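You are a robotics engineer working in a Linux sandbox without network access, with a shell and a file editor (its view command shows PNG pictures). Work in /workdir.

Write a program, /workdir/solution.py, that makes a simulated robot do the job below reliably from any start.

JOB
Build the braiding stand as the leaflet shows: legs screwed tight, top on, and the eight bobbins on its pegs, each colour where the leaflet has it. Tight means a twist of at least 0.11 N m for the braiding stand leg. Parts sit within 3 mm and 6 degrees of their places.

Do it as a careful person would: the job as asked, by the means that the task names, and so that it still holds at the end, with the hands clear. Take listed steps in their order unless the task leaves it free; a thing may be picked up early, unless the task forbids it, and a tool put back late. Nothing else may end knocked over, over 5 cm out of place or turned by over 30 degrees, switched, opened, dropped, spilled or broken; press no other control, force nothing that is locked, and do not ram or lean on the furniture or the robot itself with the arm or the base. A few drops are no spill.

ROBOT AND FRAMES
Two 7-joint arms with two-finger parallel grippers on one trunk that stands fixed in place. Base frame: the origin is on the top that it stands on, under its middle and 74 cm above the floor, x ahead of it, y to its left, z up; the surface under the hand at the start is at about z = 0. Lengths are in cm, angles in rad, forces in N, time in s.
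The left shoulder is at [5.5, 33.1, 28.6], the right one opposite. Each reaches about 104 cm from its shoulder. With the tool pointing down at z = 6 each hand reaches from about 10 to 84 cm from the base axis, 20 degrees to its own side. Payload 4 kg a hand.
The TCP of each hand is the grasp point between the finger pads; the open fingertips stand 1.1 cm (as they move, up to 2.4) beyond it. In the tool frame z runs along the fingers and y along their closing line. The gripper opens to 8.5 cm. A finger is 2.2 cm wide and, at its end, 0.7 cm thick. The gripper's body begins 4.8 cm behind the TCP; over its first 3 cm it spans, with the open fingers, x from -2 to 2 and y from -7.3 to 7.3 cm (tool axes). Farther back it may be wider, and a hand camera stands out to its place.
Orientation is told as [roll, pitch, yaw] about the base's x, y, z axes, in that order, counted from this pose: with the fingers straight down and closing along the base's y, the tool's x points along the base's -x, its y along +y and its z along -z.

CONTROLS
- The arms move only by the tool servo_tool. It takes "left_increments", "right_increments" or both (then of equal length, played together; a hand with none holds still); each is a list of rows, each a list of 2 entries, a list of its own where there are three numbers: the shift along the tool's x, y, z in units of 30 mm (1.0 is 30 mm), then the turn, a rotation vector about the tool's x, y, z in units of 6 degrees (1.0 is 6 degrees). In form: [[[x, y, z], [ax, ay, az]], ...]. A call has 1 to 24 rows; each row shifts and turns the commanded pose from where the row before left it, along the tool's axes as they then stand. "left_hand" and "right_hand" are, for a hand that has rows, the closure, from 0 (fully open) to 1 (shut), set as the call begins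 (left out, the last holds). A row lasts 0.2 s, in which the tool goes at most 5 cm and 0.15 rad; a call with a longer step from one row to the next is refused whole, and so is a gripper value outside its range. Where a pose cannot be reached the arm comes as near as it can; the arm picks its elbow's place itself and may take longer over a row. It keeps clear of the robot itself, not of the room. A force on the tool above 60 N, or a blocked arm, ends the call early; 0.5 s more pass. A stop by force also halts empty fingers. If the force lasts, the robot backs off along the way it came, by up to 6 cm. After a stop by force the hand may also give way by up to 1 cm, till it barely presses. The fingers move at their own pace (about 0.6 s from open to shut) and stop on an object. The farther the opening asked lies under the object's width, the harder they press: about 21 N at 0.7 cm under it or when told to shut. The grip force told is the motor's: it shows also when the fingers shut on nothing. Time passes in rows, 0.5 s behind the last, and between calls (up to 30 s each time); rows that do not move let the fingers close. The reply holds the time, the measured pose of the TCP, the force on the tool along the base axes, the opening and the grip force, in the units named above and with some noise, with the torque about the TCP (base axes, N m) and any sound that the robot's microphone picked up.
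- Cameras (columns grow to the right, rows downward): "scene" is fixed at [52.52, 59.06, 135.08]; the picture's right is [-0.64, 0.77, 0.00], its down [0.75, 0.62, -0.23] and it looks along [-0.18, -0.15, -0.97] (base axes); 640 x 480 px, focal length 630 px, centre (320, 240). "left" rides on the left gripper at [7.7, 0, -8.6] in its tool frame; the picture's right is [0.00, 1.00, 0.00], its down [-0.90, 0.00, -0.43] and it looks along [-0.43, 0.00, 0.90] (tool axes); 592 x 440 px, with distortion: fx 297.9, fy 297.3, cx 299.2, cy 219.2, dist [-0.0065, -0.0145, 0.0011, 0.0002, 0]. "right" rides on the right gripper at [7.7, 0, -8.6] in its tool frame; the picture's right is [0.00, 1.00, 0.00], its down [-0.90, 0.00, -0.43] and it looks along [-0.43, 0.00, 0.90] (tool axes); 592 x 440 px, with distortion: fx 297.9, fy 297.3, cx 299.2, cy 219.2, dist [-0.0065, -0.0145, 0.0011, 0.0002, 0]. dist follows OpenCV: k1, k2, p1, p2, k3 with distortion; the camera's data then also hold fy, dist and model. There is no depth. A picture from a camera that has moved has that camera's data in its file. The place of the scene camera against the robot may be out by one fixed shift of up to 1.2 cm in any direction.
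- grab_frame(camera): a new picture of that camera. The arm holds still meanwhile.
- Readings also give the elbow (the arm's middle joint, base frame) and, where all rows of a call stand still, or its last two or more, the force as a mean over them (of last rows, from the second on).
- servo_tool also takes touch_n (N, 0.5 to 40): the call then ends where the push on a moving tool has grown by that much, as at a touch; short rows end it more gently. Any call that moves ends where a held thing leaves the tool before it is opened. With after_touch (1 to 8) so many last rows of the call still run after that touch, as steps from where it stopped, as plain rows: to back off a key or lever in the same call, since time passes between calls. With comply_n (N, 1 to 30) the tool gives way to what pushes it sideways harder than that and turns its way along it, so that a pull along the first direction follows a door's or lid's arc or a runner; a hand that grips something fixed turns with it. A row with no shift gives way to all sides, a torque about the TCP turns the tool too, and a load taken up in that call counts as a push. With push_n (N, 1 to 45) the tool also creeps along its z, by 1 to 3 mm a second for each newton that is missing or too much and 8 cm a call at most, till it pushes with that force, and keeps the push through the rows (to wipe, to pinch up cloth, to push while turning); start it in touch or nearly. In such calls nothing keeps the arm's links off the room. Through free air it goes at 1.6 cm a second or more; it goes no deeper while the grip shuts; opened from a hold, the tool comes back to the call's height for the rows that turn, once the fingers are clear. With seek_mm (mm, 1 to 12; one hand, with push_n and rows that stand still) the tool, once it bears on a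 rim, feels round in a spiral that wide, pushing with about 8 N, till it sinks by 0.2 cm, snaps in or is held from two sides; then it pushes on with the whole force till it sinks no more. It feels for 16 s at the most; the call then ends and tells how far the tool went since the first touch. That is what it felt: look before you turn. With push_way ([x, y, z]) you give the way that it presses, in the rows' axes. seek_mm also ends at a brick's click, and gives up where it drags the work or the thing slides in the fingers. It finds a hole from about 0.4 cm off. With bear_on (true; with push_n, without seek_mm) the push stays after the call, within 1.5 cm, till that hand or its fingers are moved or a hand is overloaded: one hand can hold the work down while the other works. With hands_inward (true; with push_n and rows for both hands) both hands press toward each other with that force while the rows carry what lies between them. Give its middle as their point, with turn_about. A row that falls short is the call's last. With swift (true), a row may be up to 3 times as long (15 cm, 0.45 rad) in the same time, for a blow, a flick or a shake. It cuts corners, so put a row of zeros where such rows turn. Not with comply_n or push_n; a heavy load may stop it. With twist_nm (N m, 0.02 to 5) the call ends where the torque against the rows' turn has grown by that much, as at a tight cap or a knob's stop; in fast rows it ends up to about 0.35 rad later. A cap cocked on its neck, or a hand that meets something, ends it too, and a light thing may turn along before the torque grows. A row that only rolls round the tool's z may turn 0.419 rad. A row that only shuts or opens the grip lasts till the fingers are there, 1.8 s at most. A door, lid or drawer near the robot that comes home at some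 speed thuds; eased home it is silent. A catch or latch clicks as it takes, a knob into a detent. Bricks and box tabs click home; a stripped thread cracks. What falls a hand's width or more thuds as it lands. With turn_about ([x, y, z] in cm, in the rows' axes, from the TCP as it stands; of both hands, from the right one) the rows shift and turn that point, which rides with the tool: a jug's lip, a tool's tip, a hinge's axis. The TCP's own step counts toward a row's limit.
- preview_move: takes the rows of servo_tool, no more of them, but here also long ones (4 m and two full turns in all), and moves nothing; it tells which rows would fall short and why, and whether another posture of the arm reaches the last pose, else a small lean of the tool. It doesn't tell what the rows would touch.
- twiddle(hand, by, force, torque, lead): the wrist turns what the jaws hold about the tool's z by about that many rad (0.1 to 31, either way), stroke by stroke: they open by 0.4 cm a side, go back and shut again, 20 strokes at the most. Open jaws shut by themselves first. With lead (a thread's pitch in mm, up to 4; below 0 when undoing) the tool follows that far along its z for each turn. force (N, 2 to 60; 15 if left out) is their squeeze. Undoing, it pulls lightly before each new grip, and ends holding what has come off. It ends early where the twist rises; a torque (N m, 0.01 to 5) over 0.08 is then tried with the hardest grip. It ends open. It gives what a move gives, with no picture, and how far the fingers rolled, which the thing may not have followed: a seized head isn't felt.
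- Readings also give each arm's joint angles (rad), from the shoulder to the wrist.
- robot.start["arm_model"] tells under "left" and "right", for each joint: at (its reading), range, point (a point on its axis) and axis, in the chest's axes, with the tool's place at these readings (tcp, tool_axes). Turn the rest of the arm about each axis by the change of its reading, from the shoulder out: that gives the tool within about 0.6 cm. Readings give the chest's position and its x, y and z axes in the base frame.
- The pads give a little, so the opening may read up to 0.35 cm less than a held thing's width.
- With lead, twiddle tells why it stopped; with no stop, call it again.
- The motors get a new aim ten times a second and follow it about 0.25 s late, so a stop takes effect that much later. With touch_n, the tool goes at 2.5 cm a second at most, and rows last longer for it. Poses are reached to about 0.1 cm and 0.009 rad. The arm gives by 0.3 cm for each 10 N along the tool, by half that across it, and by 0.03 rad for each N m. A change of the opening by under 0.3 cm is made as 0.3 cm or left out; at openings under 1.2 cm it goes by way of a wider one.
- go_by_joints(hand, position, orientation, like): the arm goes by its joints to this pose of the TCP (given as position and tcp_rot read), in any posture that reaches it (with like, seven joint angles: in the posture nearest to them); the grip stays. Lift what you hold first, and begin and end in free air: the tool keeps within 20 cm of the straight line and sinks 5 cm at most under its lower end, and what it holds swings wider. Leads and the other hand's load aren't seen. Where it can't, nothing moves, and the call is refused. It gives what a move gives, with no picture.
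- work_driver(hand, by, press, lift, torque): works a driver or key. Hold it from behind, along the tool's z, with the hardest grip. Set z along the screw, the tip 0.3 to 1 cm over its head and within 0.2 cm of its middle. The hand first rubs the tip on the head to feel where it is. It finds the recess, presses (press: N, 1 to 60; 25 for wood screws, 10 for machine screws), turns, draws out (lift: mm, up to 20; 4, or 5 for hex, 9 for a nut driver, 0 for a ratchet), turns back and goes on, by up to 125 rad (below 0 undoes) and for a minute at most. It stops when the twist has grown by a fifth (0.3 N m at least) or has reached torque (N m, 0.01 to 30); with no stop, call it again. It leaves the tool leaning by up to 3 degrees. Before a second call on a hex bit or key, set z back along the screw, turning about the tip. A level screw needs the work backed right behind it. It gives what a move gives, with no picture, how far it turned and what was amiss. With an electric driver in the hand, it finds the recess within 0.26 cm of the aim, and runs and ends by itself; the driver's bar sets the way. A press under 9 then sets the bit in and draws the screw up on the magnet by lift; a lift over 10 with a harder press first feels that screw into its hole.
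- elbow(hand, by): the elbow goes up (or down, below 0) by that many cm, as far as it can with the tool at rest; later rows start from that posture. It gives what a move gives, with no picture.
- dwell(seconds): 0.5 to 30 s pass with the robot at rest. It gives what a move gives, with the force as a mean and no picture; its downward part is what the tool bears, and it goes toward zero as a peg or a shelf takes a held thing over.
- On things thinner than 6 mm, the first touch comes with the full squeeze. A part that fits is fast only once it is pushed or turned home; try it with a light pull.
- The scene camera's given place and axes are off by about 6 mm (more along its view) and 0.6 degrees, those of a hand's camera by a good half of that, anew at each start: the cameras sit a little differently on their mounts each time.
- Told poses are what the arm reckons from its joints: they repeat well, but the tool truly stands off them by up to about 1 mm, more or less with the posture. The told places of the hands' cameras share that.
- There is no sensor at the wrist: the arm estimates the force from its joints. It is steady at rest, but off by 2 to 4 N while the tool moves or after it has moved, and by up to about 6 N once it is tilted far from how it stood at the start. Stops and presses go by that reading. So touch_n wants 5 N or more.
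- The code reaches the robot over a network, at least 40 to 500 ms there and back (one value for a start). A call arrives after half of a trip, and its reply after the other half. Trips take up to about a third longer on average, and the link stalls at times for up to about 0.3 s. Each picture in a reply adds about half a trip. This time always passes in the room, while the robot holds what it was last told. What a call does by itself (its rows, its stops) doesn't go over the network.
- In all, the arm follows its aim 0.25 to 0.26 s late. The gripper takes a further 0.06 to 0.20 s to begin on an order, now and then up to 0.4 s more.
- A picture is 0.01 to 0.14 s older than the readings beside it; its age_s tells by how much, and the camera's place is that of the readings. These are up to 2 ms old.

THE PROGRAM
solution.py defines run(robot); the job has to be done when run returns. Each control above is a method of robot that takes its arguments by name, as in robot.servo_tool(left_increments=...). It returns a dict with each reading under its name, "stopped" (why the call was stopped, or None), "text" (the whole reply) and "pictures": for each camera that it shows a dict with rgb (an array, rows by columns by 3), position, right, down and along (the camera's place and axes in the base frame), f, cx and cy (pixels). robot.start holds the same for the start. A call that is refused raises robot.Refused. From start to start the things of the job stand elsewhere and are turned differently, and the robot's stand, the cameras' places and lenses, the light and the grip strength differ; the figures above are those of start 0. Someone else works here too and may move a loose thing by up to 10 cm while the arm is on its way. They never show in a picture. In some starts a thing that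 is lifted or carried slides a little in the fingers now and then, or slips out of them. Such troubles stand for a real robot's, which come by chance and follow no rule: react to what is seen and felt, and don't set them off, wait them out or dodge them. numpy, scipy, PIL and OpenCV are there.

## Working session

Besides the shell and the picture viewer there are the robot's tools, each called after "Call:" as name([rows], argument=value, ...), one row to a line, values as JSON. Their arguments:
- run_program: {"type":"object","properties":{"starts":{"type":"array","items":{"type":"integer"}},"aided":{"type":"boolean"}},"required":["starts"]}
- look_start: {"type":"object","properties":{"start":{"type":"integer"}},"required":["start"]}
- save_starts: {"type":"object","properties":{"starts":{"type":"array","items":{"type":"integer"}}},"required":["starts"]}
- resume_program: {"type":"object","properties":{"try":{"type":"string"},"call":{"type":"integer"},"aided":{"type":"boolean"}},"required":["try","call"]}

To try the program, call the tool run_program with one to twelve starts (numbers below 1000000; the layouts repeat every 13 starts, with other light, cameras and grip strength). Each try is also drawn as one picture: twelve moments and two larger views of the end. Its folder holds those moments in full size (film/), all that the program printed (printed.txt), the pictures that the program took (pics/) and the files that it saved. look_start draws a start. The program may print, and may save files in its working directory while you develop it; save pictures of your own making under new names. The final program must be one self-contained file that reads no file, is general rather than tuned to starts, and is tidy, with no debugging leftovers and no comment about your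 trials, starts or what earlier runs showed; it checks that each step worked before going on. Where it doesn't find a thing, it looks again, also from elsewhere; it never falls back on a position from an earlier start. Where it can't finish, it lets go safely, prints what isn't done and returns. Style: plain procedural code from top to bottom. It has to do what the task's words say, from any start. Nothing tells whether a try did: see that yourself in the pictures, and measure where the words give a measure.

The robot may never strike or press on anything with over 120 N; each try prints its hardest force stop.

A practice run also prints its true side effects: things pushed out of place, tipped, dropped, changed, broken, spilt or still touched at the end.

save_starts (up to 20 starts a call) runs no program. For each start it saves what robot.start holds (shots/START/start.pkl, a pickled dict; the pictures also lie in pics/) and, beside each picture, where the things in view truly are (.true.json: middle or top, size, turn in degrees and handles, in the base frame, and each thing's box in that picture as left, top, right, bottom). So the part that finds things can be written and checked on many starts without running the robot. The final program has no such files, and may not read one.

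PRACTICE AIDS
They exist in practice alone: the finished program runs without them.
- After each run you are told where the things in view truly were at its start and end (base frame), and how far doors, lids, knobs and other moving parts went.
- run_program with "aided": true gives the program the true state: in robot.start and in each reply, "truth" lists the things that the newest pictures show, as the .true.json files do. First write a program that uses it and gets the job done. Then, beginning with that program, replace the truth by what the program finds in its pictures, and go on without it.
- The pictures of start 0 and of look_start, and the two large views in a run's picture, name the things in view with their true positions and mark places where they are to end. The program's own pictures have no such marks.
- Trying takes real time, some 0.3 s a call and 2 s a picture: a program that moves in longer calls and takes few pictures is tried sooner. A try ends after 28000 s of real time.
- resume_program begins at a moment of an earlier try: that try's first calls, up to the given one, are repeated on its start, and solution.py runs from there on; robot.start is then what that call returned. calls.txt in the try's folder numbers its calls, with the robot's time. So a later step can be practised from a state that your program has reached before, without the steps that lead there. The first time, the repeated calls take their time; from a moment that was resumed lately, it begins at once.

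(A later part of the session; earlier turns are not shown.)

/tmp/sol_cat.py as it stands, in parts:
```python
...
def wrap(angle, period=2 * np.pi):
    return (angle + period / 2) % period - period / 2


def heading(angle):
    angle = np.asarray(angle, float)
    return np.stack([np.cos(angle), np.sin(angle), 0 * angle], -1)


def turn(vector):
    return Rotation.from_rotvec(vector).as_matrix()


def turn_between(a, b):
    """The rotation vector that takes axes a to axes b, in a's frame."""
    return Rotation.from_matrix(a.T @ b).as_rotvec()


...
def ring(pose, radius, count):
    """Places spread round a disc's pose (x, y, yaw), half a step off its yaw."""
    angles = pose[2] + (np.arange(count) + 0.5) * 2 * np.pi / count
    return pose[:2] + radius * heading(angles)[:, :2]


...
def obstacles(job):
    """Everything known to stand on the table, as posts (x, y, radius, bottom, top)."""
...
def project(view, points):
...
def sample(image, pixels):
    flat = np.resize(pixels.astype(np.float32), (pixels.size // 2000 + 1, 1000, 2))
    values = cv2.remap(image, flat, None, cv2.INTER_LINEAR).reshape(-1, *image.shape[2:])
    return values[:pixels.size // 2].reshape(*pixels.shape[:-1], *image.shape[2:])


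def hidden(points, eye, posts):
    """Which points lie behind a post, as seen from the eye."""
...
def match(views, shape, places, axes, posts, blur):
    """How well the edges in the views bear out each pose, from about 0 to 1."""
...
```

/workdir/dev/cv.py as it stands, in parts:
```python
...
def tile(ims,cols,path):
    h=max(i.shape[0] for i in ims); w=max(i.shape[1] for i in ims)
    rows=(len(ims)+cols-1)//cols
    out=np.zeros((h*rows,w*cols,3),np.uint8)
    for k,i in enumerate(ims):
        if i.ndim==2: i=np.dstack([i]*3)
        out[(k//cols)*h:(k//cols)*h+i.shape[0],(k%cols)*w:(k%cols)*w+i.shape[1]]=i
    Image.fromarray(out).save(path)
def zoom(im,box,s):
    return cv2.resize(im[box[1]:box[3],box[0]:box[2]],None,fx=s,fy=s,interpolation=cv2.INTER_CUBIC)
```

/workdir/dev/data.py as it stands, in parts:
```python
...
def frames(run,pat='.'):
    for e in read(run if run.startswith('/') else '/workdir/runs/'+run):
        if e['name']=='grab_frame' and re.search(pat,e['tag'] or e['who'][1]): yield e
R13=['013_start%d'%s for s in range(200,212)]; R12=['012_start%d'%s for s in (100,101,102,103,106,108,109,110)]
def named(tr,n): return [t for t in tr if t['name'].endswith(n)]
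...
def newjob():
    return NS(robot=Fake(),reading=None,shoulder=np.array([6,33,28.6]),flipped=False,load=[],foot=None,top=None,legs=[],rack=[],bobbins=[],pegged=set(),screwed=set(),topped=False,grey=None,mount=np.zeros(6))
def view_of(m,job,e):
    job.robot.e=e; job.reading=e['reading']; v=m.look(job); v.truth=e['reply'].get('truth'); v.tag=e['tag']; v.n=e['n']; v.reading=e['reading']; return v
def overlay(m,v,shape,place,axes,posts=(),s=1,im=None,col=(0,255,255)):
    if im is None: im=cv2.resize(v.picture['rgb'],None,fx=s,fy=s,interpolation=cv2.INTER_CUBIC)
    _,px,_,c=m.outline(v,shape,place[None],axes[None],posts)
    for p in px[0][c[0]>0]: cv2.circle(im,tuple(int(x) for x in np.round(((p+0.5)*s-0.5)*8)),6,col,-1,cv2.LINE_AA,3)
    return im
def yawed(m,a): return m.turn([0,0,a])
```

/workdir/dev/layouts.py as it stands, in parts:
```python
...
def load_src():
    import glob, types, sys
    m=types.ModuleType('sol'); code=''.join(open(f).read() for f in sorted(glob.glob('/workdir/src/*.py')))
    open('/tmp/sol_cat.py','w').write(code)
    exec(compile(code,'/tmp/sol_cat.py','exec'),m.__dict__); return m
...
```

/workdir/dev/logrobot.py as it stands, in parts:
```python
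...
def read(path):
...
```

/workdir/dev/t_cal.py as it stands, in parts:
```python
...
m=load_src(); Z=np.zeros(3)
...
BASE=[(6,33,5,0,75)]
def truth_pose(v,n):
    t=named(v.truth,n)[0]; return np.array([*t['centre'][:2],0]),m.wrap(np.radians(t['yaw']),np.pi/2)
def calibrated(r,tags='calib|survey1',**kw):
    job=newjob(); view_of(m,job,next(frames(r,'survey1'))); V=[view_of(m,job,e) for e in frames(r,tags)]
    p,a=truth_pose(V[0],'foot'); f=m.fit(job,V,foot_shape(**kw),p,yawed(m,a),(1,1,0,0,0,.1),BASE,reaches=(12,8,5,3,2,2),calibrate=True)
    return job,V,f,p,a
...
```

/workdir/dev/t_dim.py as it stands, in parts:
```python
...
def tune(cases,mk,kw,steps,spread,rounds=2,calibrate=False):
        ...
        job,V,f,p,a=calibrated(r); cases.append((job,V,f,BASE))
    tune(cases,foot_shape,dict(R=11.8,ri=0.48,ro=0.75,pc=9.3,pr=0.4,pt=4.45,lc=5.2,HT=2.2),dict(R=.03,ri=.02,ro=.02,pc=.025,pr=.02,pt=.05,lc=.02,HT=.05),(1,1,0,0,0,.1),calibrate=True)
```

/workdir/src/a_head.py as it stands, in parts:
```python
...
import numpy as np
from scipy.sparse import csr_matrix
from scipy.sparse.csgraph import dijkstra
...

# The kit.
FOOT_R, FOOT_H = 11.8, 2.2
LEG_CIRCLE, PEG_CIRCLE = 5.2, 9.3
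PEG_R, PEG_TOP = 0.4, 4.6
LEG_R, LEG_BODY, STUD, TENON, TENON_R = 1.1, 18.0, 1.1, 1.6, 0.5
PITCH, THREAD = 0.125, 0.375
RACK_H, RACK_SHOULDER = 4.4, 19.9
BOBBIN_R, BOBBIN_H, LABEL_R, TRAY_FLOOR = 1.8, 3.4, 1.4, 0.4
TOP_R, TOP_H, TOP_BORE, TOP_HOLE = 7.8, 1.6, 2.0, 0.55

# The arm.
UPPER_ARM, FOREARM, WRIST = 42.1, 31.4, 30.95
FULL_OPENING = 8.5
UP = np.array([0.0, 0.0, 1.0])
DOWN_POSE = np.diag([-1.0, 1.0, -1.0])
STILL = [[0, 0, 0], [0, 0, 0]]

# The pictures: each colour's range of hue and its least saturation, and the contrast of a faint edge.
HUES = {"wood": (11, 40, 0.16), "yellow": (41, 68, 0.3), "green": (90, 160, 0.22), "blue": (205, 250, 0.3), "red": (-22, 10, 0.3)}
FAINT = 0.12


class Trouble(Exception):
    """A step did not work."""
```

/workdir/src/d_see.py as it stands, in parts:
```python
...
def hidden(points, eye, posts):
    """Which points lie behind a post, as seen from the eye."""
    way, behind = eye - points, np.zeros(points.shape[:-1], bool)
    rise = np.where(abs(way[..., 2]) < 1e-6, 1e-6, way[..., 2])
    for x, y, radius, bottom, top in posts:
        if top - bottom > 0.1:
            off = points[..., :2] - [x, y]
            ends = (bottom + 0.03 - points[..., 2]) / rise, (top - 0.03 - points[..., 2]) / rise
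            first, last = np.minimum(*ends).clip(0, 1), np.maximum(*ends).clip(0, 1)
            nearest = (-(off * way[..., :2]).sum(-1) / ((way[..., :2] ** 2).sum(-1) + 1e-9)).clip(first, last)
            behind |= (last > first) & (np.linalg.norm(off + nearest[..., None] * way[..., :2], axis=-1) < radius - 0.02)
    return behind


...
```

```bash
cd /workdir; sed -i 's/pc=9.3,pr=0.4,pt=4.45,lc=5.2,HT=2.2/pc=9.21,pr=0.38,pt=4.45,lc=5.2,HT=2.15/' dev/t_cal.py; cat > /tmp/a.py <<'E'
import sys; sys.path.insert(0,'/workdir/dev')
from t_dim import *
RR=['013_start200','013_start207','013_start202','013_start203','013_start208']
cases=[]
for r in RR:
    job,V,f,p,a=calibrated(r); cases.append((job,V,f,BASE))
tune(cases,foot_shape,dict(R=11.8,ri=0.46,ro=0.78,pc=9.21,pr=0.38,pt=4.45,HT=2.15),dict(R=.02,ri=.02,ro=.02,pc=.02,pr=.02,pt=.05,HT=.05),(1,1,0,0,0,.1),calibrate=True)
jobs=[c[0] for c in cases]
def leg_shape(r=1.1,b=0.1,t=17.9,tr=0.5,tt=19.35,tip=0.28,top=19.6): return [(0,0,r,b,t),(0,0,tr,18,tt),(0,0,tip,top,top)]
cs=[]
for r,job in zip(RR,jobs):
    V=[view_of(m,job,e) for e in frames(r,'leg_after|legs_view')][-2:]
    legs=[t for t in named(V[-1].truth,'leg')]
    for t in legs[:3]:
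        posts=BASE+[(*o['centre'][:2],1.1,0,21.8) for o in legs if o is not t]
        f=m.fit(job,V,leg_shape(),np.array([*t['centre'][:2],2.2]),np.eye(3),(.5,.5,0,0,0,0),posts); cs.append((job,V,f,posts)); print((f.place[:2]-t['centre'][:2]).round(2),round(f.found,2),end=' | ')
tune(cs,leg_shape,dict(r=1.1,b=0.1,t=17.9,tr=0.5,tt=19.35,tip=0.28,top=19.6),dict(r=.02,b=.1,t=.04,tr=.02,tt=.04,tip=.02,top=.04),(.5,.5,0,0,0,0))
def bob_shape(r=1.8,b=0.1,t=3.15,lo=1.4,li=0.65,bore=0.45,H=3.4): return [(0,0,r,b,t),(0,0,lo,H,H),(0,0,li,H,H),(0,0,bore,H-.05,H-.05)]
cs=[]
for r,job in zip(RR,jobs):
    V=[view_of(m,job,e) for e in frames(r,'survey0|bob_above')]
    for v in V[1:4]:
        t=min(named(v.truth,'bobbin'),key=lambda t:np.linalg.norm(np.array(t['centre'])-v.reading['left_position']))
        f=m.fit(job,[v,V[0]],bob_shape(),np.array([*t['centre'][:2],0.4]),np.eye(3),(.5,.5,0,0,0,0),[]); cs.append((job,[v,V[0]],f,[])); print((f.place[:2]-t['centre'][:2]).round(2),round(f.found,2),end=' | ')
tune(cs,bob_shape,dict(r=1.8,b=0.1,t=3.15,lo=1.4,li=0.65,bore=0.45,H=3.4),dict(r=.02,b=.1,t=.05,lo=.02,li=.02,bore=.02,H=.04),(.5,.5,0,0,0,0))
def top_shape(R=7.8,b=0.05,t=1.35,H=1.6,ch=2.6,hr=0.55,bore=2.0,bz=1.0): return [(0,0,R,b,t),(0,0,ch,H,H)]+[(*p,hr,H,H) for p in m.ring(Z,5.2,4)]
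cs=[]
for r,job in zip(RR,jobs):
    V=[view_of(m,job,e) for e in frames(r,'top_view|top_above|top_around')]
    p,a=truth_pose(V[0],'top'); f=m.fit(job,V,top_shape(),p,yawed(m,a),(.5,.5,0,0,0,.1),[]); cs.append((job,V,f,[])); print((f.place-p)[:2].round(2),np.degrees(m.turn_between(yawed(m,a),f.axes)[2]).round(1),round(f.found,2),end=' | ')
tune(cs,top_shape,dict(R=7.8,b=0.05,t=1.35,H=1.6,ch=2.6,hr=0.55),dict(R=.02,b=.05,t=.05,H=.03,ch=.03,hr=.02),(.5,.5,0,0,0,.1))
E
time python /tmp/a.py
```

```text
start 0.5886
0.5992 {'R': 11.78, 'ri': 0.44, 'ro': 0.8, 'pc': 9.21, 'pr': 0.38, 'pt': 4.45, 'HT': 2.1}
0.5996 {'R': 11.8, 'ri': 0.44, 'ro': 0.8, 'pc': 9.21, 'pr': 0.38, 'pt': 4.45, 'HT': 2.1}
[0.02 0.04] 0.73 | [-0.02  0.06] 0.7 | [0.05 0.11] 0.72 | [-0.08 -0.  ] 0.77 | [ 0.04 -0.02] 0.71 | [-0.06  0.11] 0.71 | [-0.05 -0.01] 0.7 | [-0.1  -0.05] 0.61 | [-0.05  0.03] 0.64 | [-0.05  0.13] 0.77 | [-0.01  0.18] 0.61 | [0.   0.06] 0.66 | [-0.05 -0.06] 0.74 | [-0.09  0.04] 0.63 | [-0.03 -0.03] 0.64 | start 0.5414
0.5522 {'r': 1.08, 'b': 0.1, 't': 17.9, 'tr': 0.48, 'tt': 19.39, 'tip': 0.32, 'top': 19.6}
0.5522 {'r': 1.08, 'b': 0.1, 't': 17.9, 'tr': 0.5, 'tt': 19.39, 'tip': 0.32, 'top': 19.6}
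[0.09 0.08] 0.75 | [-0.02  0.08] 0.7 | [0.06 0.15] 0.8 | [-0.04  0.05] 0.75 | [-0.05 -0.08] 0.69 | [-0.05  0.02] 0.88 | [-0.14  0.11] 0.52 | [-0.12  0.08] 0.64 | [-0.12 -0.05] 0.82 | [0.03 0.07] 0.67 | [-0.09  0.14] 0.66 | [-0.1   0.19] 0.86 | [-0.09  0.08] 0.7 | [-0.04  0.05] 0.63 | [-0.07  0.06] 0.85 | start 0.5976
0.6746 {'r': 1.8, 'b': 0.7, 't': 3.15, 'lo': 1.38, 'li': 0.65, 'bore': 0.39, 'H': 3.36}
0.6749 {'r': 1.8, 'b': 0.8, 't': 3.15, 'lo': 1.38, 'li': 0.65, 'bore': 0.39, 'H': 3.36}
[-0.01  0.03] 0.0 0.74 | [-0.06  0.04] 0.7 0.72 | [-0.12  0.04] 0.2 0.7 | [-0.05  0.1 ] 1.1 0.67 | [-0.13  0.02] -0.0 0.7 | start 0.5374
0.6155 {'R': 7.8, 'b': 0.25, 't': 1.4, 'H': 1.57, 'ch': 2.6, 'hr': 0.53}
0.6502 {'R': 7.78, 'b': 0.3, 't': 1.45, 'H': 1.57, 'ch': 2.57, 'hr': 0.53}
real	0m37.044s
user	0m36.128s
sys	0m1.165s
```

```bash
cd /workdir; python - <<'E'
s=open('src/a_head.py').read()
a=s.index("# The kit."); b=s.index("# The arm.")
s=s[:a]+'''# The kit.
FOOT_R, FOOT_H = 11.8, 2.2
LEG_CIRCLE, PEG_CIRCLE = 5.2, 9.21
PEG_R, PEG_TOP = 0.38, 4.6
LEG_R, LEG_BODY, STUD, TENON = 1.1, 18.0, 1.1, 1.6
RACK_H, RACK_SHOULDER = 4.4, 19.9
BOBBIN_R, BOBBIN_H, TRAY_FLOOR = 1.8, 3.4, 0.4
TOP_R, TOP_H, TOP_BORE = 7.8, 1.6, 2.0
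SEAT = FOOT_H + LEG_BODY
HOLE_ORDER, PEG_ORDER = (1, 0, 2, 3), (4, 3, 2, 1, 0, 7, 6, 5)

# The parts' shapes as posts (x, y, radius, bottom, top); a post without height is a drawn circle.
# A leg is measured from the shoulder under its tenon, the other parts from their undersides.
LEG = np.array([(0, 0, 1.09, -17.9, -0.1), (0, 0, 0.5, 0, 1.39), (0, 0, 0.32, 1.6, 1.6)])
BOBBIN = np.array([(0, 0, 1.8, 2.95, 3.15), (0, 0, 1.6, 0.5, 2.9), (0, 0, 1.8, 0.25, 0.45)]
                  + [(0, 0, radius, 3.37, 3.37) for radius in (1.38, 0.65, 0.4)])
TOP = np.array([(0, 0, 7.78, 0.3, 1.45), (0, 0, 2.57, 1.58, 1.58)]
               + [(x, y, 0.53, 1.58, 1.58) for x in (-3.677, 3.677) for y in (-3.677, 3.677)])

'''+s[b:]
s=s.replace("from scipy.sparse import csr_matrix","from scipy.optimize import linear_sum_assignment\nfrom scipy.sparse import csr_matrix")
s=s.replace("FAINT = 0.12\n","FAINT = 0.12\nCELL = 0.25\nTABLE = np.dstack(np.meshgrid(np.arange(-4, 50, CELL), np.arange(-22, 82, CELL), 0.0, indexing=\"ij\"))\n")
open('src/a_head.py','w').write(s)
E
cat > src/e_find.py <<'E'
# ---------------------------------------------------------------- finding

def foot_shape(job):
    """The foot with all that is on it."""
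    shape = [(0, 0, FOOT_R, 0.1, FOOT_H - 0.1)]
    for k, hole in enumerate(ring(np.zeros(3), LEG_CIRCLE, 4)):
        shape += list(LEG + [*hole, 0, SEAT, SEAT]) if k in job.screwed else [(*hole, r, FOOT_H, FOOT_H) for r in (0.45, 0.79)]
    for k, peg in enumerate(ring(np.zeros(3), PEG_CIRCLE, 8)):
        shape += list(BOBBIN[:4] + [*peg, 0, FOOT_H, FOOT_H]) if k in job.pegged else [(*peg, PEG_R, FOOT_H, PEG_TOP - 0.15)]
    return np.array(shape + list(TOP + [0, 0, 0, SEAT, SEAT]) * job.topped)


def in_front(job, without, radius):
    """The posts that may hide a thing, leaving out those of the thing itself."""
    posts = obstacles(job)
    return posts[np.linalg.norm(posts[:, :2] - without[:2], axis=1) > radius]


def share(views, colour, points, posts):
    """How often the views show this colour at these points, and how often they show the points at all."""
    hits, sight = 0, 0
    for view in views:
        pixels = project(view, points)
        seen = sample(view.open, pixels) * ~hidden(points, view.place, posts)
        hits, sight = hits + seen * sample(view.colours[colour], pixels), sight + seen
    return hits / (sight + 1e-6), sight


def peaks(score, least, apart, count):
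    """The table's best places by this score, the best first."""
    score, places = score.copy(), []
    while len(places) < count and score.max() > least:
        places.append(TABLE[np.unravel_index(score.argmax(), score.shape)].copy())
        score[np.linalg.norm(TABLE - places[-1], axis=2) < apart] = least
    return places


def band(image, inner, outer):
    """The mean of a map of the table over a ring round each place."""
    steps = np.arange(-int(outer / CELL), int(outer / CELL) + 1) * CELL
    kernel = (np.hypot(steps, steps[:, None]) >= inner) & (np.hypot(steps, steps[:, None]) <= outer)
    return cv2.filter2D(image.astype(np.float32), -1, kernel / kernel.sum(), borderType=cv2.BORDER_CONSTANT)


def patch(centre, radius, step):
    steps = np.arange(-int(radius / step), int(radius / step) + 1) * step
    return centre + np.array([(x, y, 0) for x in steps for y in steps if np.hypot(x, y) <= radius])


def fit_disc(job, views, shape, pose, posts, turns, height=0.0, reach=10):
    """A level disc's pose (x, y, yaw) near the given one, or None."""
    place = np.array([*pose[:2], height])
    rim = fit(job, views, shape[:1], place, np.eye(3), (1, 1, 0, 0, 0, 0), [*posts, *moved(shape[1:], pose, height)], (reach, reach / 2))
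    options = turn((pose[2] + np.arange(-turns, turns + 0.01, 0.035))[:, None] * UP)
    scores = match(views, shape[1:], np.tile(rim.place, (len(options), 1)), options, posts, 1.5)
    disc = fit(job, views, shape, rim.place, options[scores.argmax()], (0.5, 0.5, 0, 0, 0, 0.05), posts, (5, 3, 2))
    print("disc", round(disc.found, 2), round(disc.sight))
    if disc.found > 0.42 and disc.sight > 60:
        return np.array([*disc.place[:2], np.arctan2(disc.axes[1, 0], disc.axes[0, 0])])
    return None


def moved(shape, pose, height):
    return np.column_stack([pose[:2] + shape[:, :2] @ turn(pose[2] * UP)[:2, :2].T, shape[:, 2], shape[:, 3:] + height])


def find_disc(job, views, shape, bore, yaw):
    """Search the whole table for a wooden disc of this shape."""
    radius, posts = shape[0, 2], obstacles(job)
    wood, sight = share(views, "wood", TABLE + shape[0, 4] * UP, posts[:3])
    score = band(wood, bore, radius - 0.5) - band(wood, radius + 0.6, radius + 2) - (band(wood, 0, 1) if bore else 0) / 2
    for place in peaks(score, 0.25, 2, 4):
        pose = fit_disc(job, views, shape, np.array([*place[:2], yaw]), posts, np.pi / 4, reach=14)
        if pose is not None:
            return np.array([*pose[:2], yaw + wrap(pose[2] - yaw, np.pi / 2)])
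    return None


def fit_bobbin(job, views, colour, centre, radius, floor, posts):
    """The middle of the underside of an upright bobbin near `centre`, or None."""
    places = patch(np.array([*centre[:2], floor]), radius, 0.15)
    label = places[:, None] + heading(np.arange(8) * np.pi / 4) + BOBBIN_H * UP
    scores = match(views, BOBBIN, places, np.eye(3), posts, 1.2) + 0.3 * share(views, colour, label, posts)[0].mean(1)
    bobbin = fit(job, views, BOBBIN, places[scores.argmax()], np.eye(3), (0.3, 0.3, 0.2, 0, 0, 0), posts, (4, 2, 2))
    shown, sight = share(views, colour, label[scores.argmax()] - places[scores.argmax()] + bobbin.place, posts)
    print("bobbin", round(bobbin.found, 2), round(bobbin.sight), round(shown @ sight / (sight.sum() + 1e-6), 2), bobbin.place.round(2))
    return bobbin.place if bobbin.found > 0.5 and shown @ sight > 0.8 * max(sight.sum(), 4) else None


def find_bobbins(job, views):
    job.bobbins = []
    posts = obstacles(job)
    for colour in ("yellow", "blue", "red", "green"):
        wanted = sum(job.plan[k] == colour for k in PEG_ORDER if k not in job.pegged)
        score = band(share(views, colour, TABLE + 2.8 * UP, posts)[0], 0, 1.8)
        for centre in peaks(score, 0.2, 3.2, wanted + 2):
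            if sum(bobbin.colour == colour for bobbin in job.bobbins) < wanted:
                nearest = sorted(views, key=lambda view: np.linalg.norm(project(view, centre) - [300, 170]))[:2]
                place = fit_bobbin(job, nearest, colour, centre, 1.4, TRAY_FLOOR, posts)
                if place is not None:
                    job.bobbins.append(SimpleNamespace(colour=colour, at=place + BOBBIN_H * UP))


def find_legs(job, views):
    """The places of the legs that still stand in the rack."""
    job.legs = []
    posts = obstacles(job)
    coarse = TABLE[::2, ::2]
    wood, sight = share(views, "wood", coarse[:, :, None] + np.arange(7, 20, 3)[:, None] * UP, posts[:3])
    solid = ((wood * sight).sum(2) > 0.85 * sight.sum(2)) & (sight.sum(2) > 7)
    solid = cv2.resize(solid.astype(np.uint8), TABLE.shape[1::-1]) > 0
    solid &= np.linalg.norm(TABLE[..., :2] - job.foot[:2], axis=2) > FOOT_R
    score = np.zeros(solid.shape)
    score[solid] = match(views, LEG, TABLE[solid] + RACK_SHOULDER * UP, np.eye(3), posts, 1.5)
    for centre in peaks(score, 0.1, 3, 6):
        leg = fit(job, views, LEG, centre + RACK_SHOULDER * UP, np.eye(3), (0.3, 0.3, 0, 0.01, 0.01, 0), obstacles(job), (5, 3, 2))
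        print("leg", round(score.max(), 2), round(leg.found, 2), round(leg.sight), leg.place.round(2))
        if leg.found > 0.42 and len(job.legs) + len(job.screwed) < 4:
            job.legs.append(leg.place[:2])


def read_plan(view):
    """The colour of each peg, from the round picture of the stand from above; None if it is not plain."""
    names = ("yellow", "blue", "red", "green")
    printed = cv2.morphologyEx((view.value < 0.75) * sum(view.colours.values()).astype(np.uint8), cv2.MORPH_CLOSE, np.ones((9, 9)))
    for contour in sorted(cv2.findContours(printed, cv2.RETR_EXTERNAL, cv2.CHAIN_APPROX_NONE)[0], key=cv2.contourArea, reverse=True)[:6]:
        if len(contour) < 120:
            break
        centre, sizes, angle = cv2.fitEllipse(cv2.convexHull(contour))
        squeeze = turn(np.radians(angle) * UP)[:2, :2] * np.array(sizes) / 2
        rim = np.linalg.norm(np.linalg.solve(squeeze, (cv2.convexHull(contour)[:, 0] - centre).T), axis=0)
        if rim.std() > 0.03 or min(sizes) < 0.7 * max(sizes):
            continue
        ray = view.axes @ [(centre[0] - view.picture["cx"]) / view.picture["f"], (centre[1] - view.picture["cy"]) / view.picture["fy"], 1]
        right = np.linalg.solve(squeeze, project(view, view.place + 30 * ray + [0, 1, 0]) - project(view, view.place + 30 * ray))
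        down = np.arctan2(right[1], right[0]) + np.pi / 2
        angles = down - (np.arange(8 * 15).reshape(8, 15, 1) + 0.5) * np.pi / 60
        pixels = centre + (np.linspace(0.6, 0.95, 10)[:, None] * heading(angles)[..., :2]) @ squeeze.T
        amounts = np.array([sample(view.colours[name], pixels).mean((1, 2)) for name in names]).T.repeat(2, axis=1)
        pegs, picks = linear_sum_assignment(-amounts)
        print("plan", amounts[pegs, picks].round(2), (amounts.sum(1) / 2 - amounts[pegs, picks]).round(2))
        if (amounts[pegs, picks] > 0.02 + amounts.sum(1) / 4).sum() >= 7:
            return [names[pick // 2] for pick in picks]
    return None

E
cat > dev/t_survey.py <<'E'
from data import *
import io,contextlib
m=load_src()
PLAN=['red','blue','blue','yellow','yellow','green','green','red']
def surveyed(r,quiet=True):
    job=newjob(); job.plan=PLAN; view_of(m,job,next(frames(r,'survey1'))); V=[view_of(m,job,e) for e in frames(r,'survey')]; C=[view_of(m,job,e) for e in frames(r,'calib')]
    T=[time.time()]; sh=m.foot_shape(job)
    p=m.find_disc(job,V[1:2],sh,0,0.); T.append(time.time())
    f=m.fit(job,V[1:2]+C,sh,np.array([*p[:2],0]),yawed(m,p[2]),(1,1,0,0,0,.1),m.obstacles(job),reaches=(14,10,6,4,3,2,2),calibrate=True)
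    for v in V: m.aim(v,job.mount)
    job.foot=np.array([*f.place[:2],np.arctan2(f.axes[1,0],f.axes[0,0])]); T.append(time.time()); print('cal',round(f.found,2))
    job.top=m.find_disc(job,V,m.TOP,2.8,0.); T.append(time.time()); m.find_legs(job,V); job.rack=list(job.legs); T.append(time.time()); m.find_bobbins(job,V); T.append(time.time())
    return job,V,np.diff(T)
if __name__=='__main__':
  for r in (sys.argv[1:] or R12+R13):
    o=io.StringIO()
    with contextlib.redirect_stdout(o): job,V,T=surveyed(r)
    tr=[t for v in V for t in v.truth]
    err=lambda n,p: min(np.linalg.norm(np.array(t['centre'][:2])-p[:2]) for t in named(tr,n))
    yaw=lambda n,p: np.degrees(m.wrap(np.radians(named(tr,n)[0]['yaw'])-p[2],np.pi/2))
    L=o.getvalue().split('\n'); g=lambda k,i:[float(l.split()[i]) for l in L if l.startswith(k)]
    print(r[4:],'foot %.2f %.1f top %.2f %.1f'%(err('foot',job.foot),yaw('foot',job.foot),err('top',job.top),yaw('top',job.top)),'legs',len(job.legs),'%.2f'%max(err('leg',l) for l in job.legs),'bob',len(job.bobbins),'%.2f'%max(err('bobbin',b.at) for b in job.bobbins),T.round(1),'q',g('disc',1),g('leg',2),min(g('bobbin',1)),len(g('bobbin',1)))
    if sys.argv[1:]: print(o.getvalue())
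    for e in frames(r,'leaflet'): print('    ',m.read_plan(view_of(m,job,e))==PLAN)
E
python dev/t_survey.py
```

```text
start100 foot 0.04 -0.0 top 0.02 0.4 legs 4 0.05 bob 8 0.11 [0.1 0.2 0.3 1.2 6.9] q [0.77, 0.84] [0.52, 0.59, 0.66, 0.62, 0.17] 0.6 8
plan [0.21 0.1  0.09 0.11 0.08 0.12 0.14 0.2 ] [0.   0.   0.   0.   0.   0.05 0.07 0.  ]
     True
start101 foot 0.08 0.5 top 0.14 0.3 legs 4 0.13 bob 8 0.08 [0.1 0.2 0.3 1.4 6.9] q [0.71, 0.87] [0.66, 0.5, 0.66, 0.67, 0.2, 0.28] 0.65 8
plan [0.2  0.12 0.1  0.11 0.1  0.15 0.14 0.19] [0.   0.   0.   0.   0.   0.04 0.04 0.  ]
     True
start102 foot 0.04 0.5 top 0.05 -0.1 legs 4 0.09 bob 8 0.15 [0.1 0.2 0.3 1.8 7.7] q [0.48, 0.86] [0.59, 0.55, 0.62, 0.68, 0.3, 0.25] 0.6 8
plan [0.21 0.11 0.12 0.1  0.11 0.14 0.15 0.2 ] [0.   0.   0.   0.   0.   0.04 0.05 0.  ]
     True
start103 foot 0.03 -0.1 top 0.07 -0.3 legs 3 0.09 bob 8 0.09 [0.2 0.2 0.3 1.1 6.1] q [0.77, 0.85] [0.65, 0.57, 0.59, 0.21, 0.26] 0.58 8
plan [0.21 0.1  0.1  0.06 0.03 0.13 0.14 0.21] [0.   0.   0.   0.   0.   0.07 0.07 0.  ]
     True
start106 foot 0.02 0.4 top 0.05 -0.4 legs 4 0.06 bob 8 0.09 [0.1 0.1 0.2 1.9 6.8] q [0.79, 0.83] [0.69, 0.55, 0.53, 0.59, 0.28, 0.31] 0.62 8
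plan [0.21 0.09 0.09 0.12 0.12 0.12 0.14 0.19] [0.   0.   0.   0.   0.   0.06 0.06 0.  ]
     TrueTraceback (most recent call last):
  File "/workdir/dev/t_survey.py", line 17, in <module>
    with contextlib.redirect_stdout(o): job,V,T=surveyed(r)
                                                ~~~~~~~~^^^
  File "/workdir/dev/t_survey.py", line 9, in surveyed
    f=m.fit(job,V[1:2]+C,sh,np.array([*p[:2],0]),yawed(m,p[2]),(1,1,0,0,0,.1),m.obstacles(job),reaches=(14,10,6,4,3,2,2),calibrate=True)
                                       ~^^^^
TypeError: 'NoneType' object is not subscriptable
```

```bash
cd /workdir; python - <<'E'
s=open('src/d_see.py').read()
s=s.replace('''    for x, y, radius, bottom, top in posts:
        if top - bottom > 0.1:
''','''    low, high = points.reshape(-1, 3).min(0), points.reshape(-1, 3).max(0)
    middle, sight = (low + high)[:2] / 2, np.reshape(eye, (-1, 3))[:, :2] - (low + high)[:2] / 2
    for x, y, radius, bottom, top in posts:
        passing = ((([x, y] - middle) @ sight.T) / (sight ** 2).sum(1)).clip(0, 1)[:, None] * sight + middle - [x, y]
        if top - bottom > 0.1 and np.linalg.norm(passing, axis=1).min() < radius + np.linalg.norm((high - low)[:2]) / 2:
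''').replace("(sight ** 2).sum(1))","((sight ** 2).sum(1) + 1e-9))")
open('src/d_see.py','w').write(s)
s=open('src/e_find.py').read()
s=s.replace("(1, 1, 0, 0, 0, 0), [*posts","(1, 1, doubt, 0, 0, 0), [*posts").replace("(0.5, 0.5, 0, 0, 0, 0.05), posts, (5, 3, 2))","(0.5, 0.5, doubt, 0, 0, 0.05), posts, (5, 3, 2))")
s=s.replace("    place = np.array([*pose[:2], height])\n","    place, doubt = np.array([*pose[:2], height]), 0.0 if job.mount.any() else 1.0\n")
open('src/e_find.py','w').write(s)
E
python dev/t_survey.py | grep -v plan;  python dev/t_survey.py 012_start103 | grep ^leg
```

```text
start100 foot 0.04 -0.0 top 0.02 0.4 legs 4 0.05 bob 8 0.11 [0.2 0.2 0.3 1.5 4.4] q [0.79, 0.84] [0.53, 0.58, 0.66, 0.62, 0.17] 0.61 8
     True
start101 foot 0.08 0.5 top 0.14 0.3 legs 4 0.13 bob 8 0.08 [0.1 0.1 0.2 0.8 3.7] q [0.81, 0.87] [0.66, 0.49, 0.66, 0.66, 0.19, 0.28] 0.64 8
     True
start102 foot 0.04 0.5 top 0.05 -0.1 legs 4 0.09 bob 8 0.15 [0.1 0.2 0.3 1.8 5.1] q [0.79, 0.86] [0.59, 0.56, 0.63, 0.68, 0.3, 0.25] 0.6 8
     True
start103 foot 0.03 -0.1 top 0.07 -0.3 legs 3 0.09 bob 8 0.09 [0.2 0.2 0.3 1.2 5. ] q [0.79, 0.85] [0.64, 0.57, 0.59, 0.21, 0.26] 0.59 8
     True
start106 foot 0.02 0.4 top 0.05 -0.4 legs 4 0.64 bob 8 0.09 [0.2 0.2 0.3 2.  5.5] q [0.81, 0.83] [0.69, 0.55, 0.53, 0.28, 0.31, 0.42] 0.63 8
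     True
start108 foot 0.10 0.1 top 0.05 0.4 legs 4 0.08 bob 8 0.12 [0.2 0.2 0.3 1.2 4.2] q [0.79, 0.87] [0.69, 0.72, 0.65, 0.68, 0.26, 0.24] 0.65 8
     True
start109 foot 0.10 0.2 top 0.21 0.1 legs 4 0.13 bob 8 0.15 [0.1 0.2 0.2 1.1 3.7] q [0.79, 0.85] [0.67, 0.65, 0.68, 0.7, 0.31] 0.66 8
     False
start110 foot 0.09 -0.0 top 0.01 -0.2 legs 4 0.08 bob 8 0.14 [0.1 0.2 0.3 1.3 5. ] q [0.8, 0.82] [0.68, 0.56, 0.58, 0.69, 0.24, 0.31] 0.6 8
     True
start200 foot 0.12 0.0 top 0.04 -0.1 legs 4 0.13 bob 8 0.13 [0.2 0.2 0.3 1.5 4.7] q [0.81, 0.87] [0.67, 0.65, 0.68, 0.71, 0.2] 0.69 8
start201 foot 0.01 -0.0 top 0.10 -0.4 legs 4 0.11 bob 8 0.11 [0.2 0.3 0.3 1.3 4.4] q [0.79, 0.86] [0.67, 0.55, 0.68, 0.57, 0.19] 0.59 8
start202 foot 0.14 -0.0 top 0.13 -0.2 legs 4 0.15 bob 8 0.15 [0.1 0.2 0.2 1.  3.7] q [0.78, 0.84] [0.66, 0.53, 0.68, 0.58, 0.27, 0.2] 0.58 8
start203 foot 0.11 -0.2 top 0.16 -0.6 legs 4 0.12 bob 8 0.21 [0.1 0.2 0.3 1.2 4.6] q [0.79, 0.83] [0.73, 0.62, 0.61, 0.67, 0.27, 0.26] 0.62 8
start204 foot 0.05 0.0 top 0.09 0.3 legs 4 0.09 bob 8 0.13 [0.1 0.2 0.3 1.2 5.3] q [0.79, 0.85] [0.65, 0.59, 0.73, 0.61, 0.15] 0.63 8
start205 foot 0.01 0.4 top 0.13 0.2 legs 4 0.09 bob 8 0.11 [0.1 0.2 0.3 0.9 4.8] q [0.78, 0.85] [0.66, 0.66, 0.61, 0.58, 0.29, 0.29] 0.58 8
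start206 foot 0.02 0.2 top 0.09 -0.3 legs 3 0.12 bob 8 0.09 [0.1 0.2 0.3 1.4 3.8] q [0.72, 0.77] [0.41, 0.54, 0.56, 0.54, 0.21, 0.21] 0.54 8
start207 foot 0.03 -0.3 top 0.04 -0.4 legs 3 0.08 bob 8 0.16 [0.1 0.2 0.3 1.4 3.9] q [0.82, 0.86] [0.7, 0.64, 0.65, 0.17, 0.19, 0.25] 0.63 8
start208 foot 0.05 -0.2 top 0.01 0.2 legs 4 0.15 bob 8 0.14 [0.1 0.1 0.2 1.1 3.8] q [0.79, 0.82] [0.6, 0.59, 0.66, 0.59, 0.24, 0.24] 0.6 8
start209 foot 0.01 -0.3 top 0.07 0.1 legs 4 0.09 bob 6 0.24 [0.2 0.2 0.3 1.5 3.9] q [0.74, 0.69] [0.63, 0.5, 0.55, 0.53, 0.2, 0.35] 0.19 10
start210 foot 0.04 0.4 top 0.04 -0.4 legs 4 0.04 bob 8 0.09 [0.2 0.3 0.3 1.4 3.5] q [0.8, 0.84] [0.69, 0.63, 0.55, 0.52, 0.21, 0.2] 0.6 8
start211 foot 0.10 -0.0 top 0.09 -0.6 legs 3 0.17 bob 8 0.14 [0.1 0.2 0.3 1.4 4.2] q [0.8, 0.87] [0.75, 0.71, 0.65, 0.26, 0.26, 0.2] 0.69 8
leg 0.37 0.64 280 [ 8.14 18.63 19.9 ]
leg 0.37 0.57 259 [14.28 16.9  19.9 ]
leg 0.37 0.59 176 [12.56 10.72 19.9 ]
leg 0.37 0.21 105 [-0.3  13.18 19.9 ]
leg 0.37 0.26 193 [14.43 12.71 19.9 ]
```

```bash
cd /workdir; cat > /tmp/a.py <<'E'
import sys; sys.path.insert(0,'/workdir/dev')
from t_survey import *
ims=[]
for r,ks in [('012_start103',(2,3)),('013_start207',(2,3)),('013_start209',(0,1))]:
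    job,V,T=surveyed(r); print(r,[t['centre'] for t in named(V[3].truth,'leg')],job.mount.round(2))
    for k in ks:
        v=V[k]; im=None
        for l in job.legs: im=overlay(m,v,m.LEG,np.array([*l,19.9]),np.eye(3),m.obstacles(job),1.3,im)
        for b in job.bobbins: im=overlay(m,v,m.BOBBIN,b.at-3.4*m.UP,np.eye(3),[],1.3,im)
        ims.append(im[:500,100:])
tile(ims,3,'/workdir/v/a.png')
E
python /tmp/a.py | grep -v "^bobbin 0.[5-9]"
```

```text
disc 0.79 328
cal 0.72
disc 0.85 587
leg 0.37 0.64 280 [ 8.14 18.63 19.9 ]
leg 0.37 0.57 259 [14.28 16.9  19.9 ]
leg 0.37 0.59 176 [12.56 10.72 19.9 ]
leg 0.37 0.21 105 [-0.3  13.18 19.9 ]
leg 0.37 0.26 193 [14.43 12.71 19.9 ]
012_start103 [[12.6, 10.8, 11.1], [6.4, 12.5, 11.1], [14.3, 16.9, 11.1], [8.2, 18.7, 11.1]] [-0.06 -0.2   0.03  0.    0.    0.  ]
disc 0.82 323
cal 0.76
disc 0.86 560
leg 0.39 0.7 273 [ 8.22 18.62 19.9 ]
leg 0.39 0.64 252 [14.37 16.93 19.9 ]
leg 0.39 0.65 153 [12.65 10.76 19.9 ]
leg 0.39 0.17 103 [-0.4  12.96 19.9 ]
leg 0.39 0.19 106 [ 8.29 10.99 19.9 ]
leg 0.39 0.25 184 [14.41 13.34 19.9 ]
013_start207 [[12.6, 10.8, 11.1], [6.4, 12.5, 11.1], [14.3, 16.9, 11.1], [8.2, 18.7, 11.1]] [-0.07  0.38 -0.1  -0.    0.   -0.  ]
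disc 0.74 325
cal 0.68
disc 0.69 578
leg 0.41 0.63 246 [ 8.1  16.86 19.9 ]
leg 0.41 0.5 245 [15.7  12.03 19.9 ]
leg 0.41 0.55 249 [14.33 18.25 19.9 ]
leg 0.41 0.53 145 [ 9.49 10.69 19.9 ]
leg 0.41 0.2 145 [13.85  9.94 19.9 ]
leg 0.41 0.35 160 [ 9.92 14.19 19.9 ]
bobbin 0.49 247 1.0 [18.82 59.05  0.35]
bobbin 0.49 284 1.0 [32.72 64.1   0.42]
bobbin 0.19 281 0.4 [32.79 62.66  0.42]
013_start209 [[15.7, 12.0, 11.1], [9.4, 10.7, 11.1], [14.3, 18.3, 11.1], [8.1, 16.9, 11.1]] [-0.01  0.26 -0.18  0.    0.   -0.01]
```

View /workdir/v/a.png

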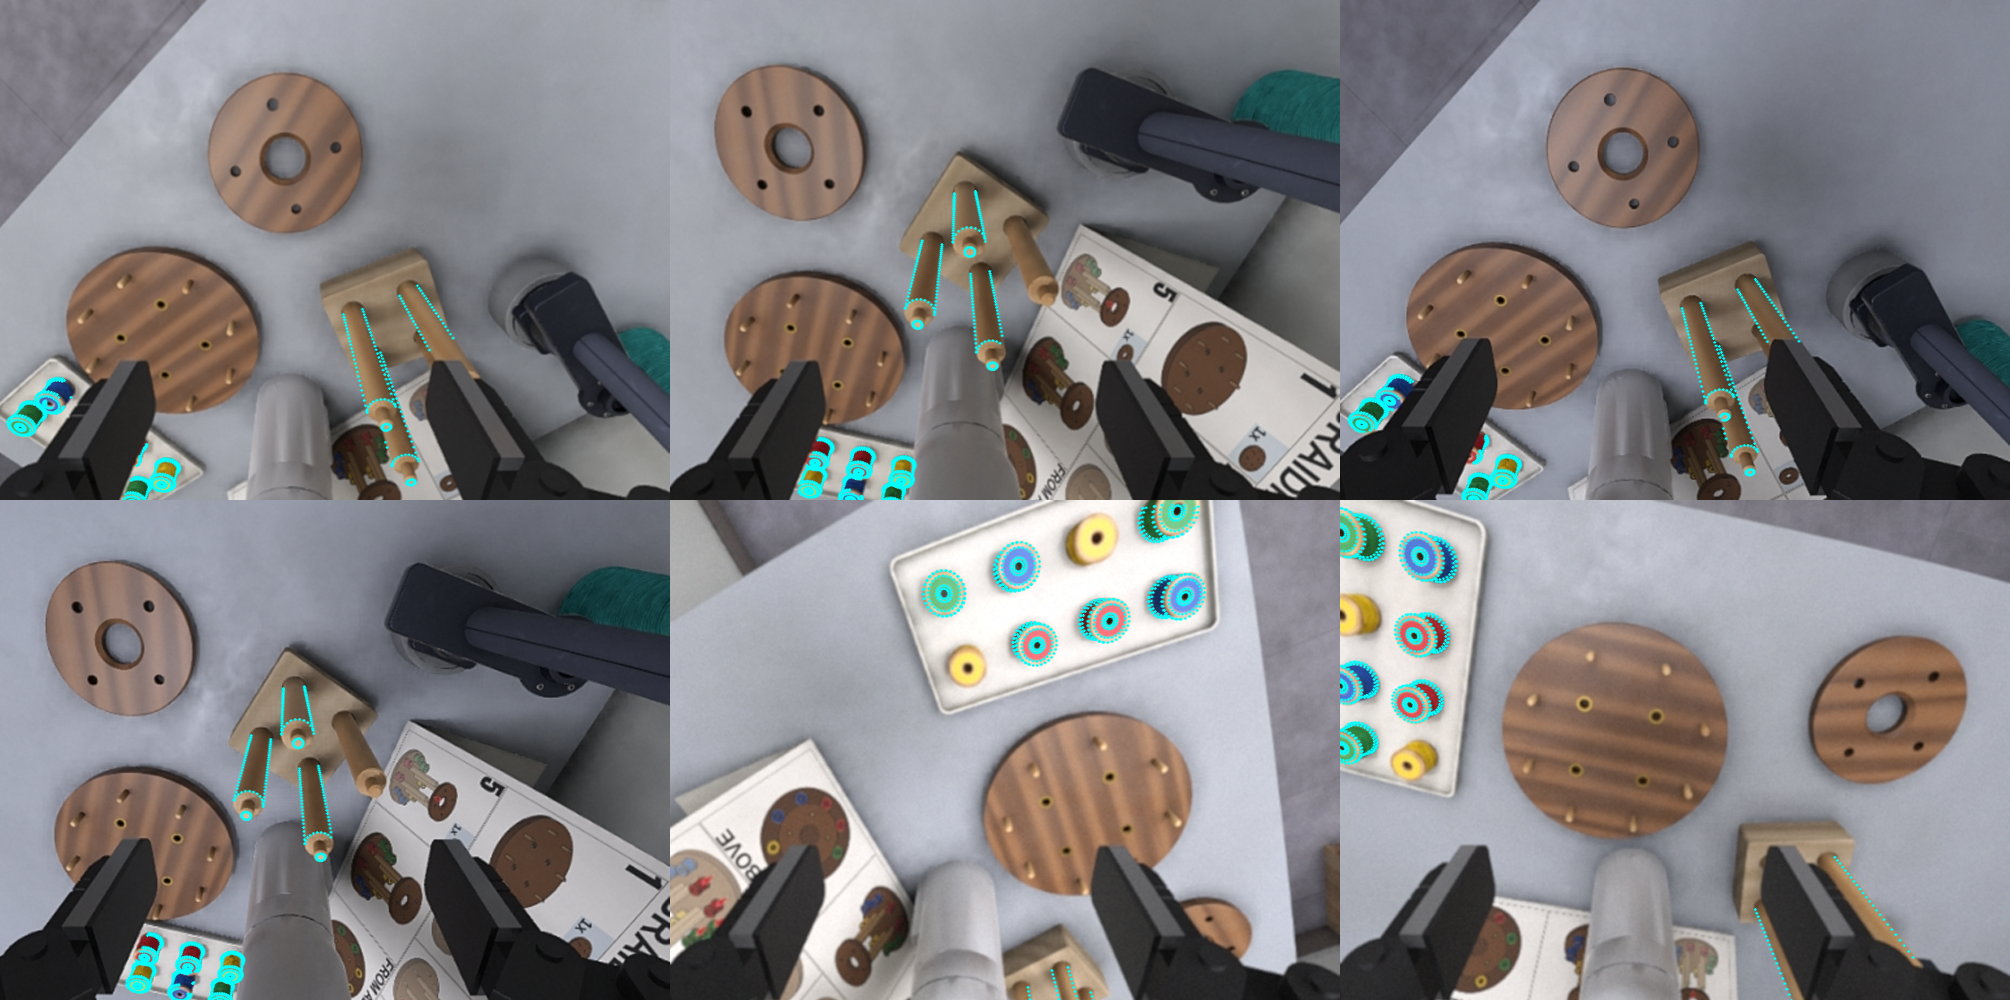

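```bash
cd /workdir; cat > /tmp/a.py <<'E'
import sys; sys.path.insert(0,'/workdir/dev')
from t_survey import *
ims=[]
for r in ['012_start109','012_start103','012_start102']:
    job=newjob(); view_of(m,job,next(frames(r,'survey1'))); v=view_of(m,job,next(frames(r,'leaflet'))); print(m.read_plan(v),job.grey)
    c=np.zeros((440,592,3),np.uint8)
    for n,col in dict(wood=(160,100,40),yellow=(255,255,0),green=(0,255,0),blue=(0,0,255),red=(255,0,0)).items(): c[v.colours[n]>0]=col
    c[v.value>0.75]//=3
    ims+=[zoom(v.picture['rgb'],(220,80,450,240),2.5),zoom(c,(220,80,450,240),2.5)]
tile(ims,2,'/workdir/v/a.png')
E
python /tmp/a.py
```

```text
plan [0.   0.9  0.   0.21 0.18 0.   0.85 0.  ] [0.87 0.05 0.62 0.15 0.62 0.66 0.07 0.71]
None [1.0591233  0.96528435 0.97651196]
plan [0.21 0.1  0.1  0.06 0.03 0.13 0.14 0.21] [0.   0.   0.   0.   0.   0.07 0.07 0.  ]
['red', 'blue', 'blue', 'yellow', 'yellow', 'green', 'green', 'red'] [0.9764313 0.989427  1.0338949]
plan [0.22 0.11 0.12 0.1  0.11 0.14 0.15 0.19] [0.   0.   0.   0.   0.   0.04 0.05 0.  ]
['red', 'blue', 'blue', 'yellow', 'yellow', 'green', 'green', 'red'] [0.9240239 0.9940853 1.0852253]
```

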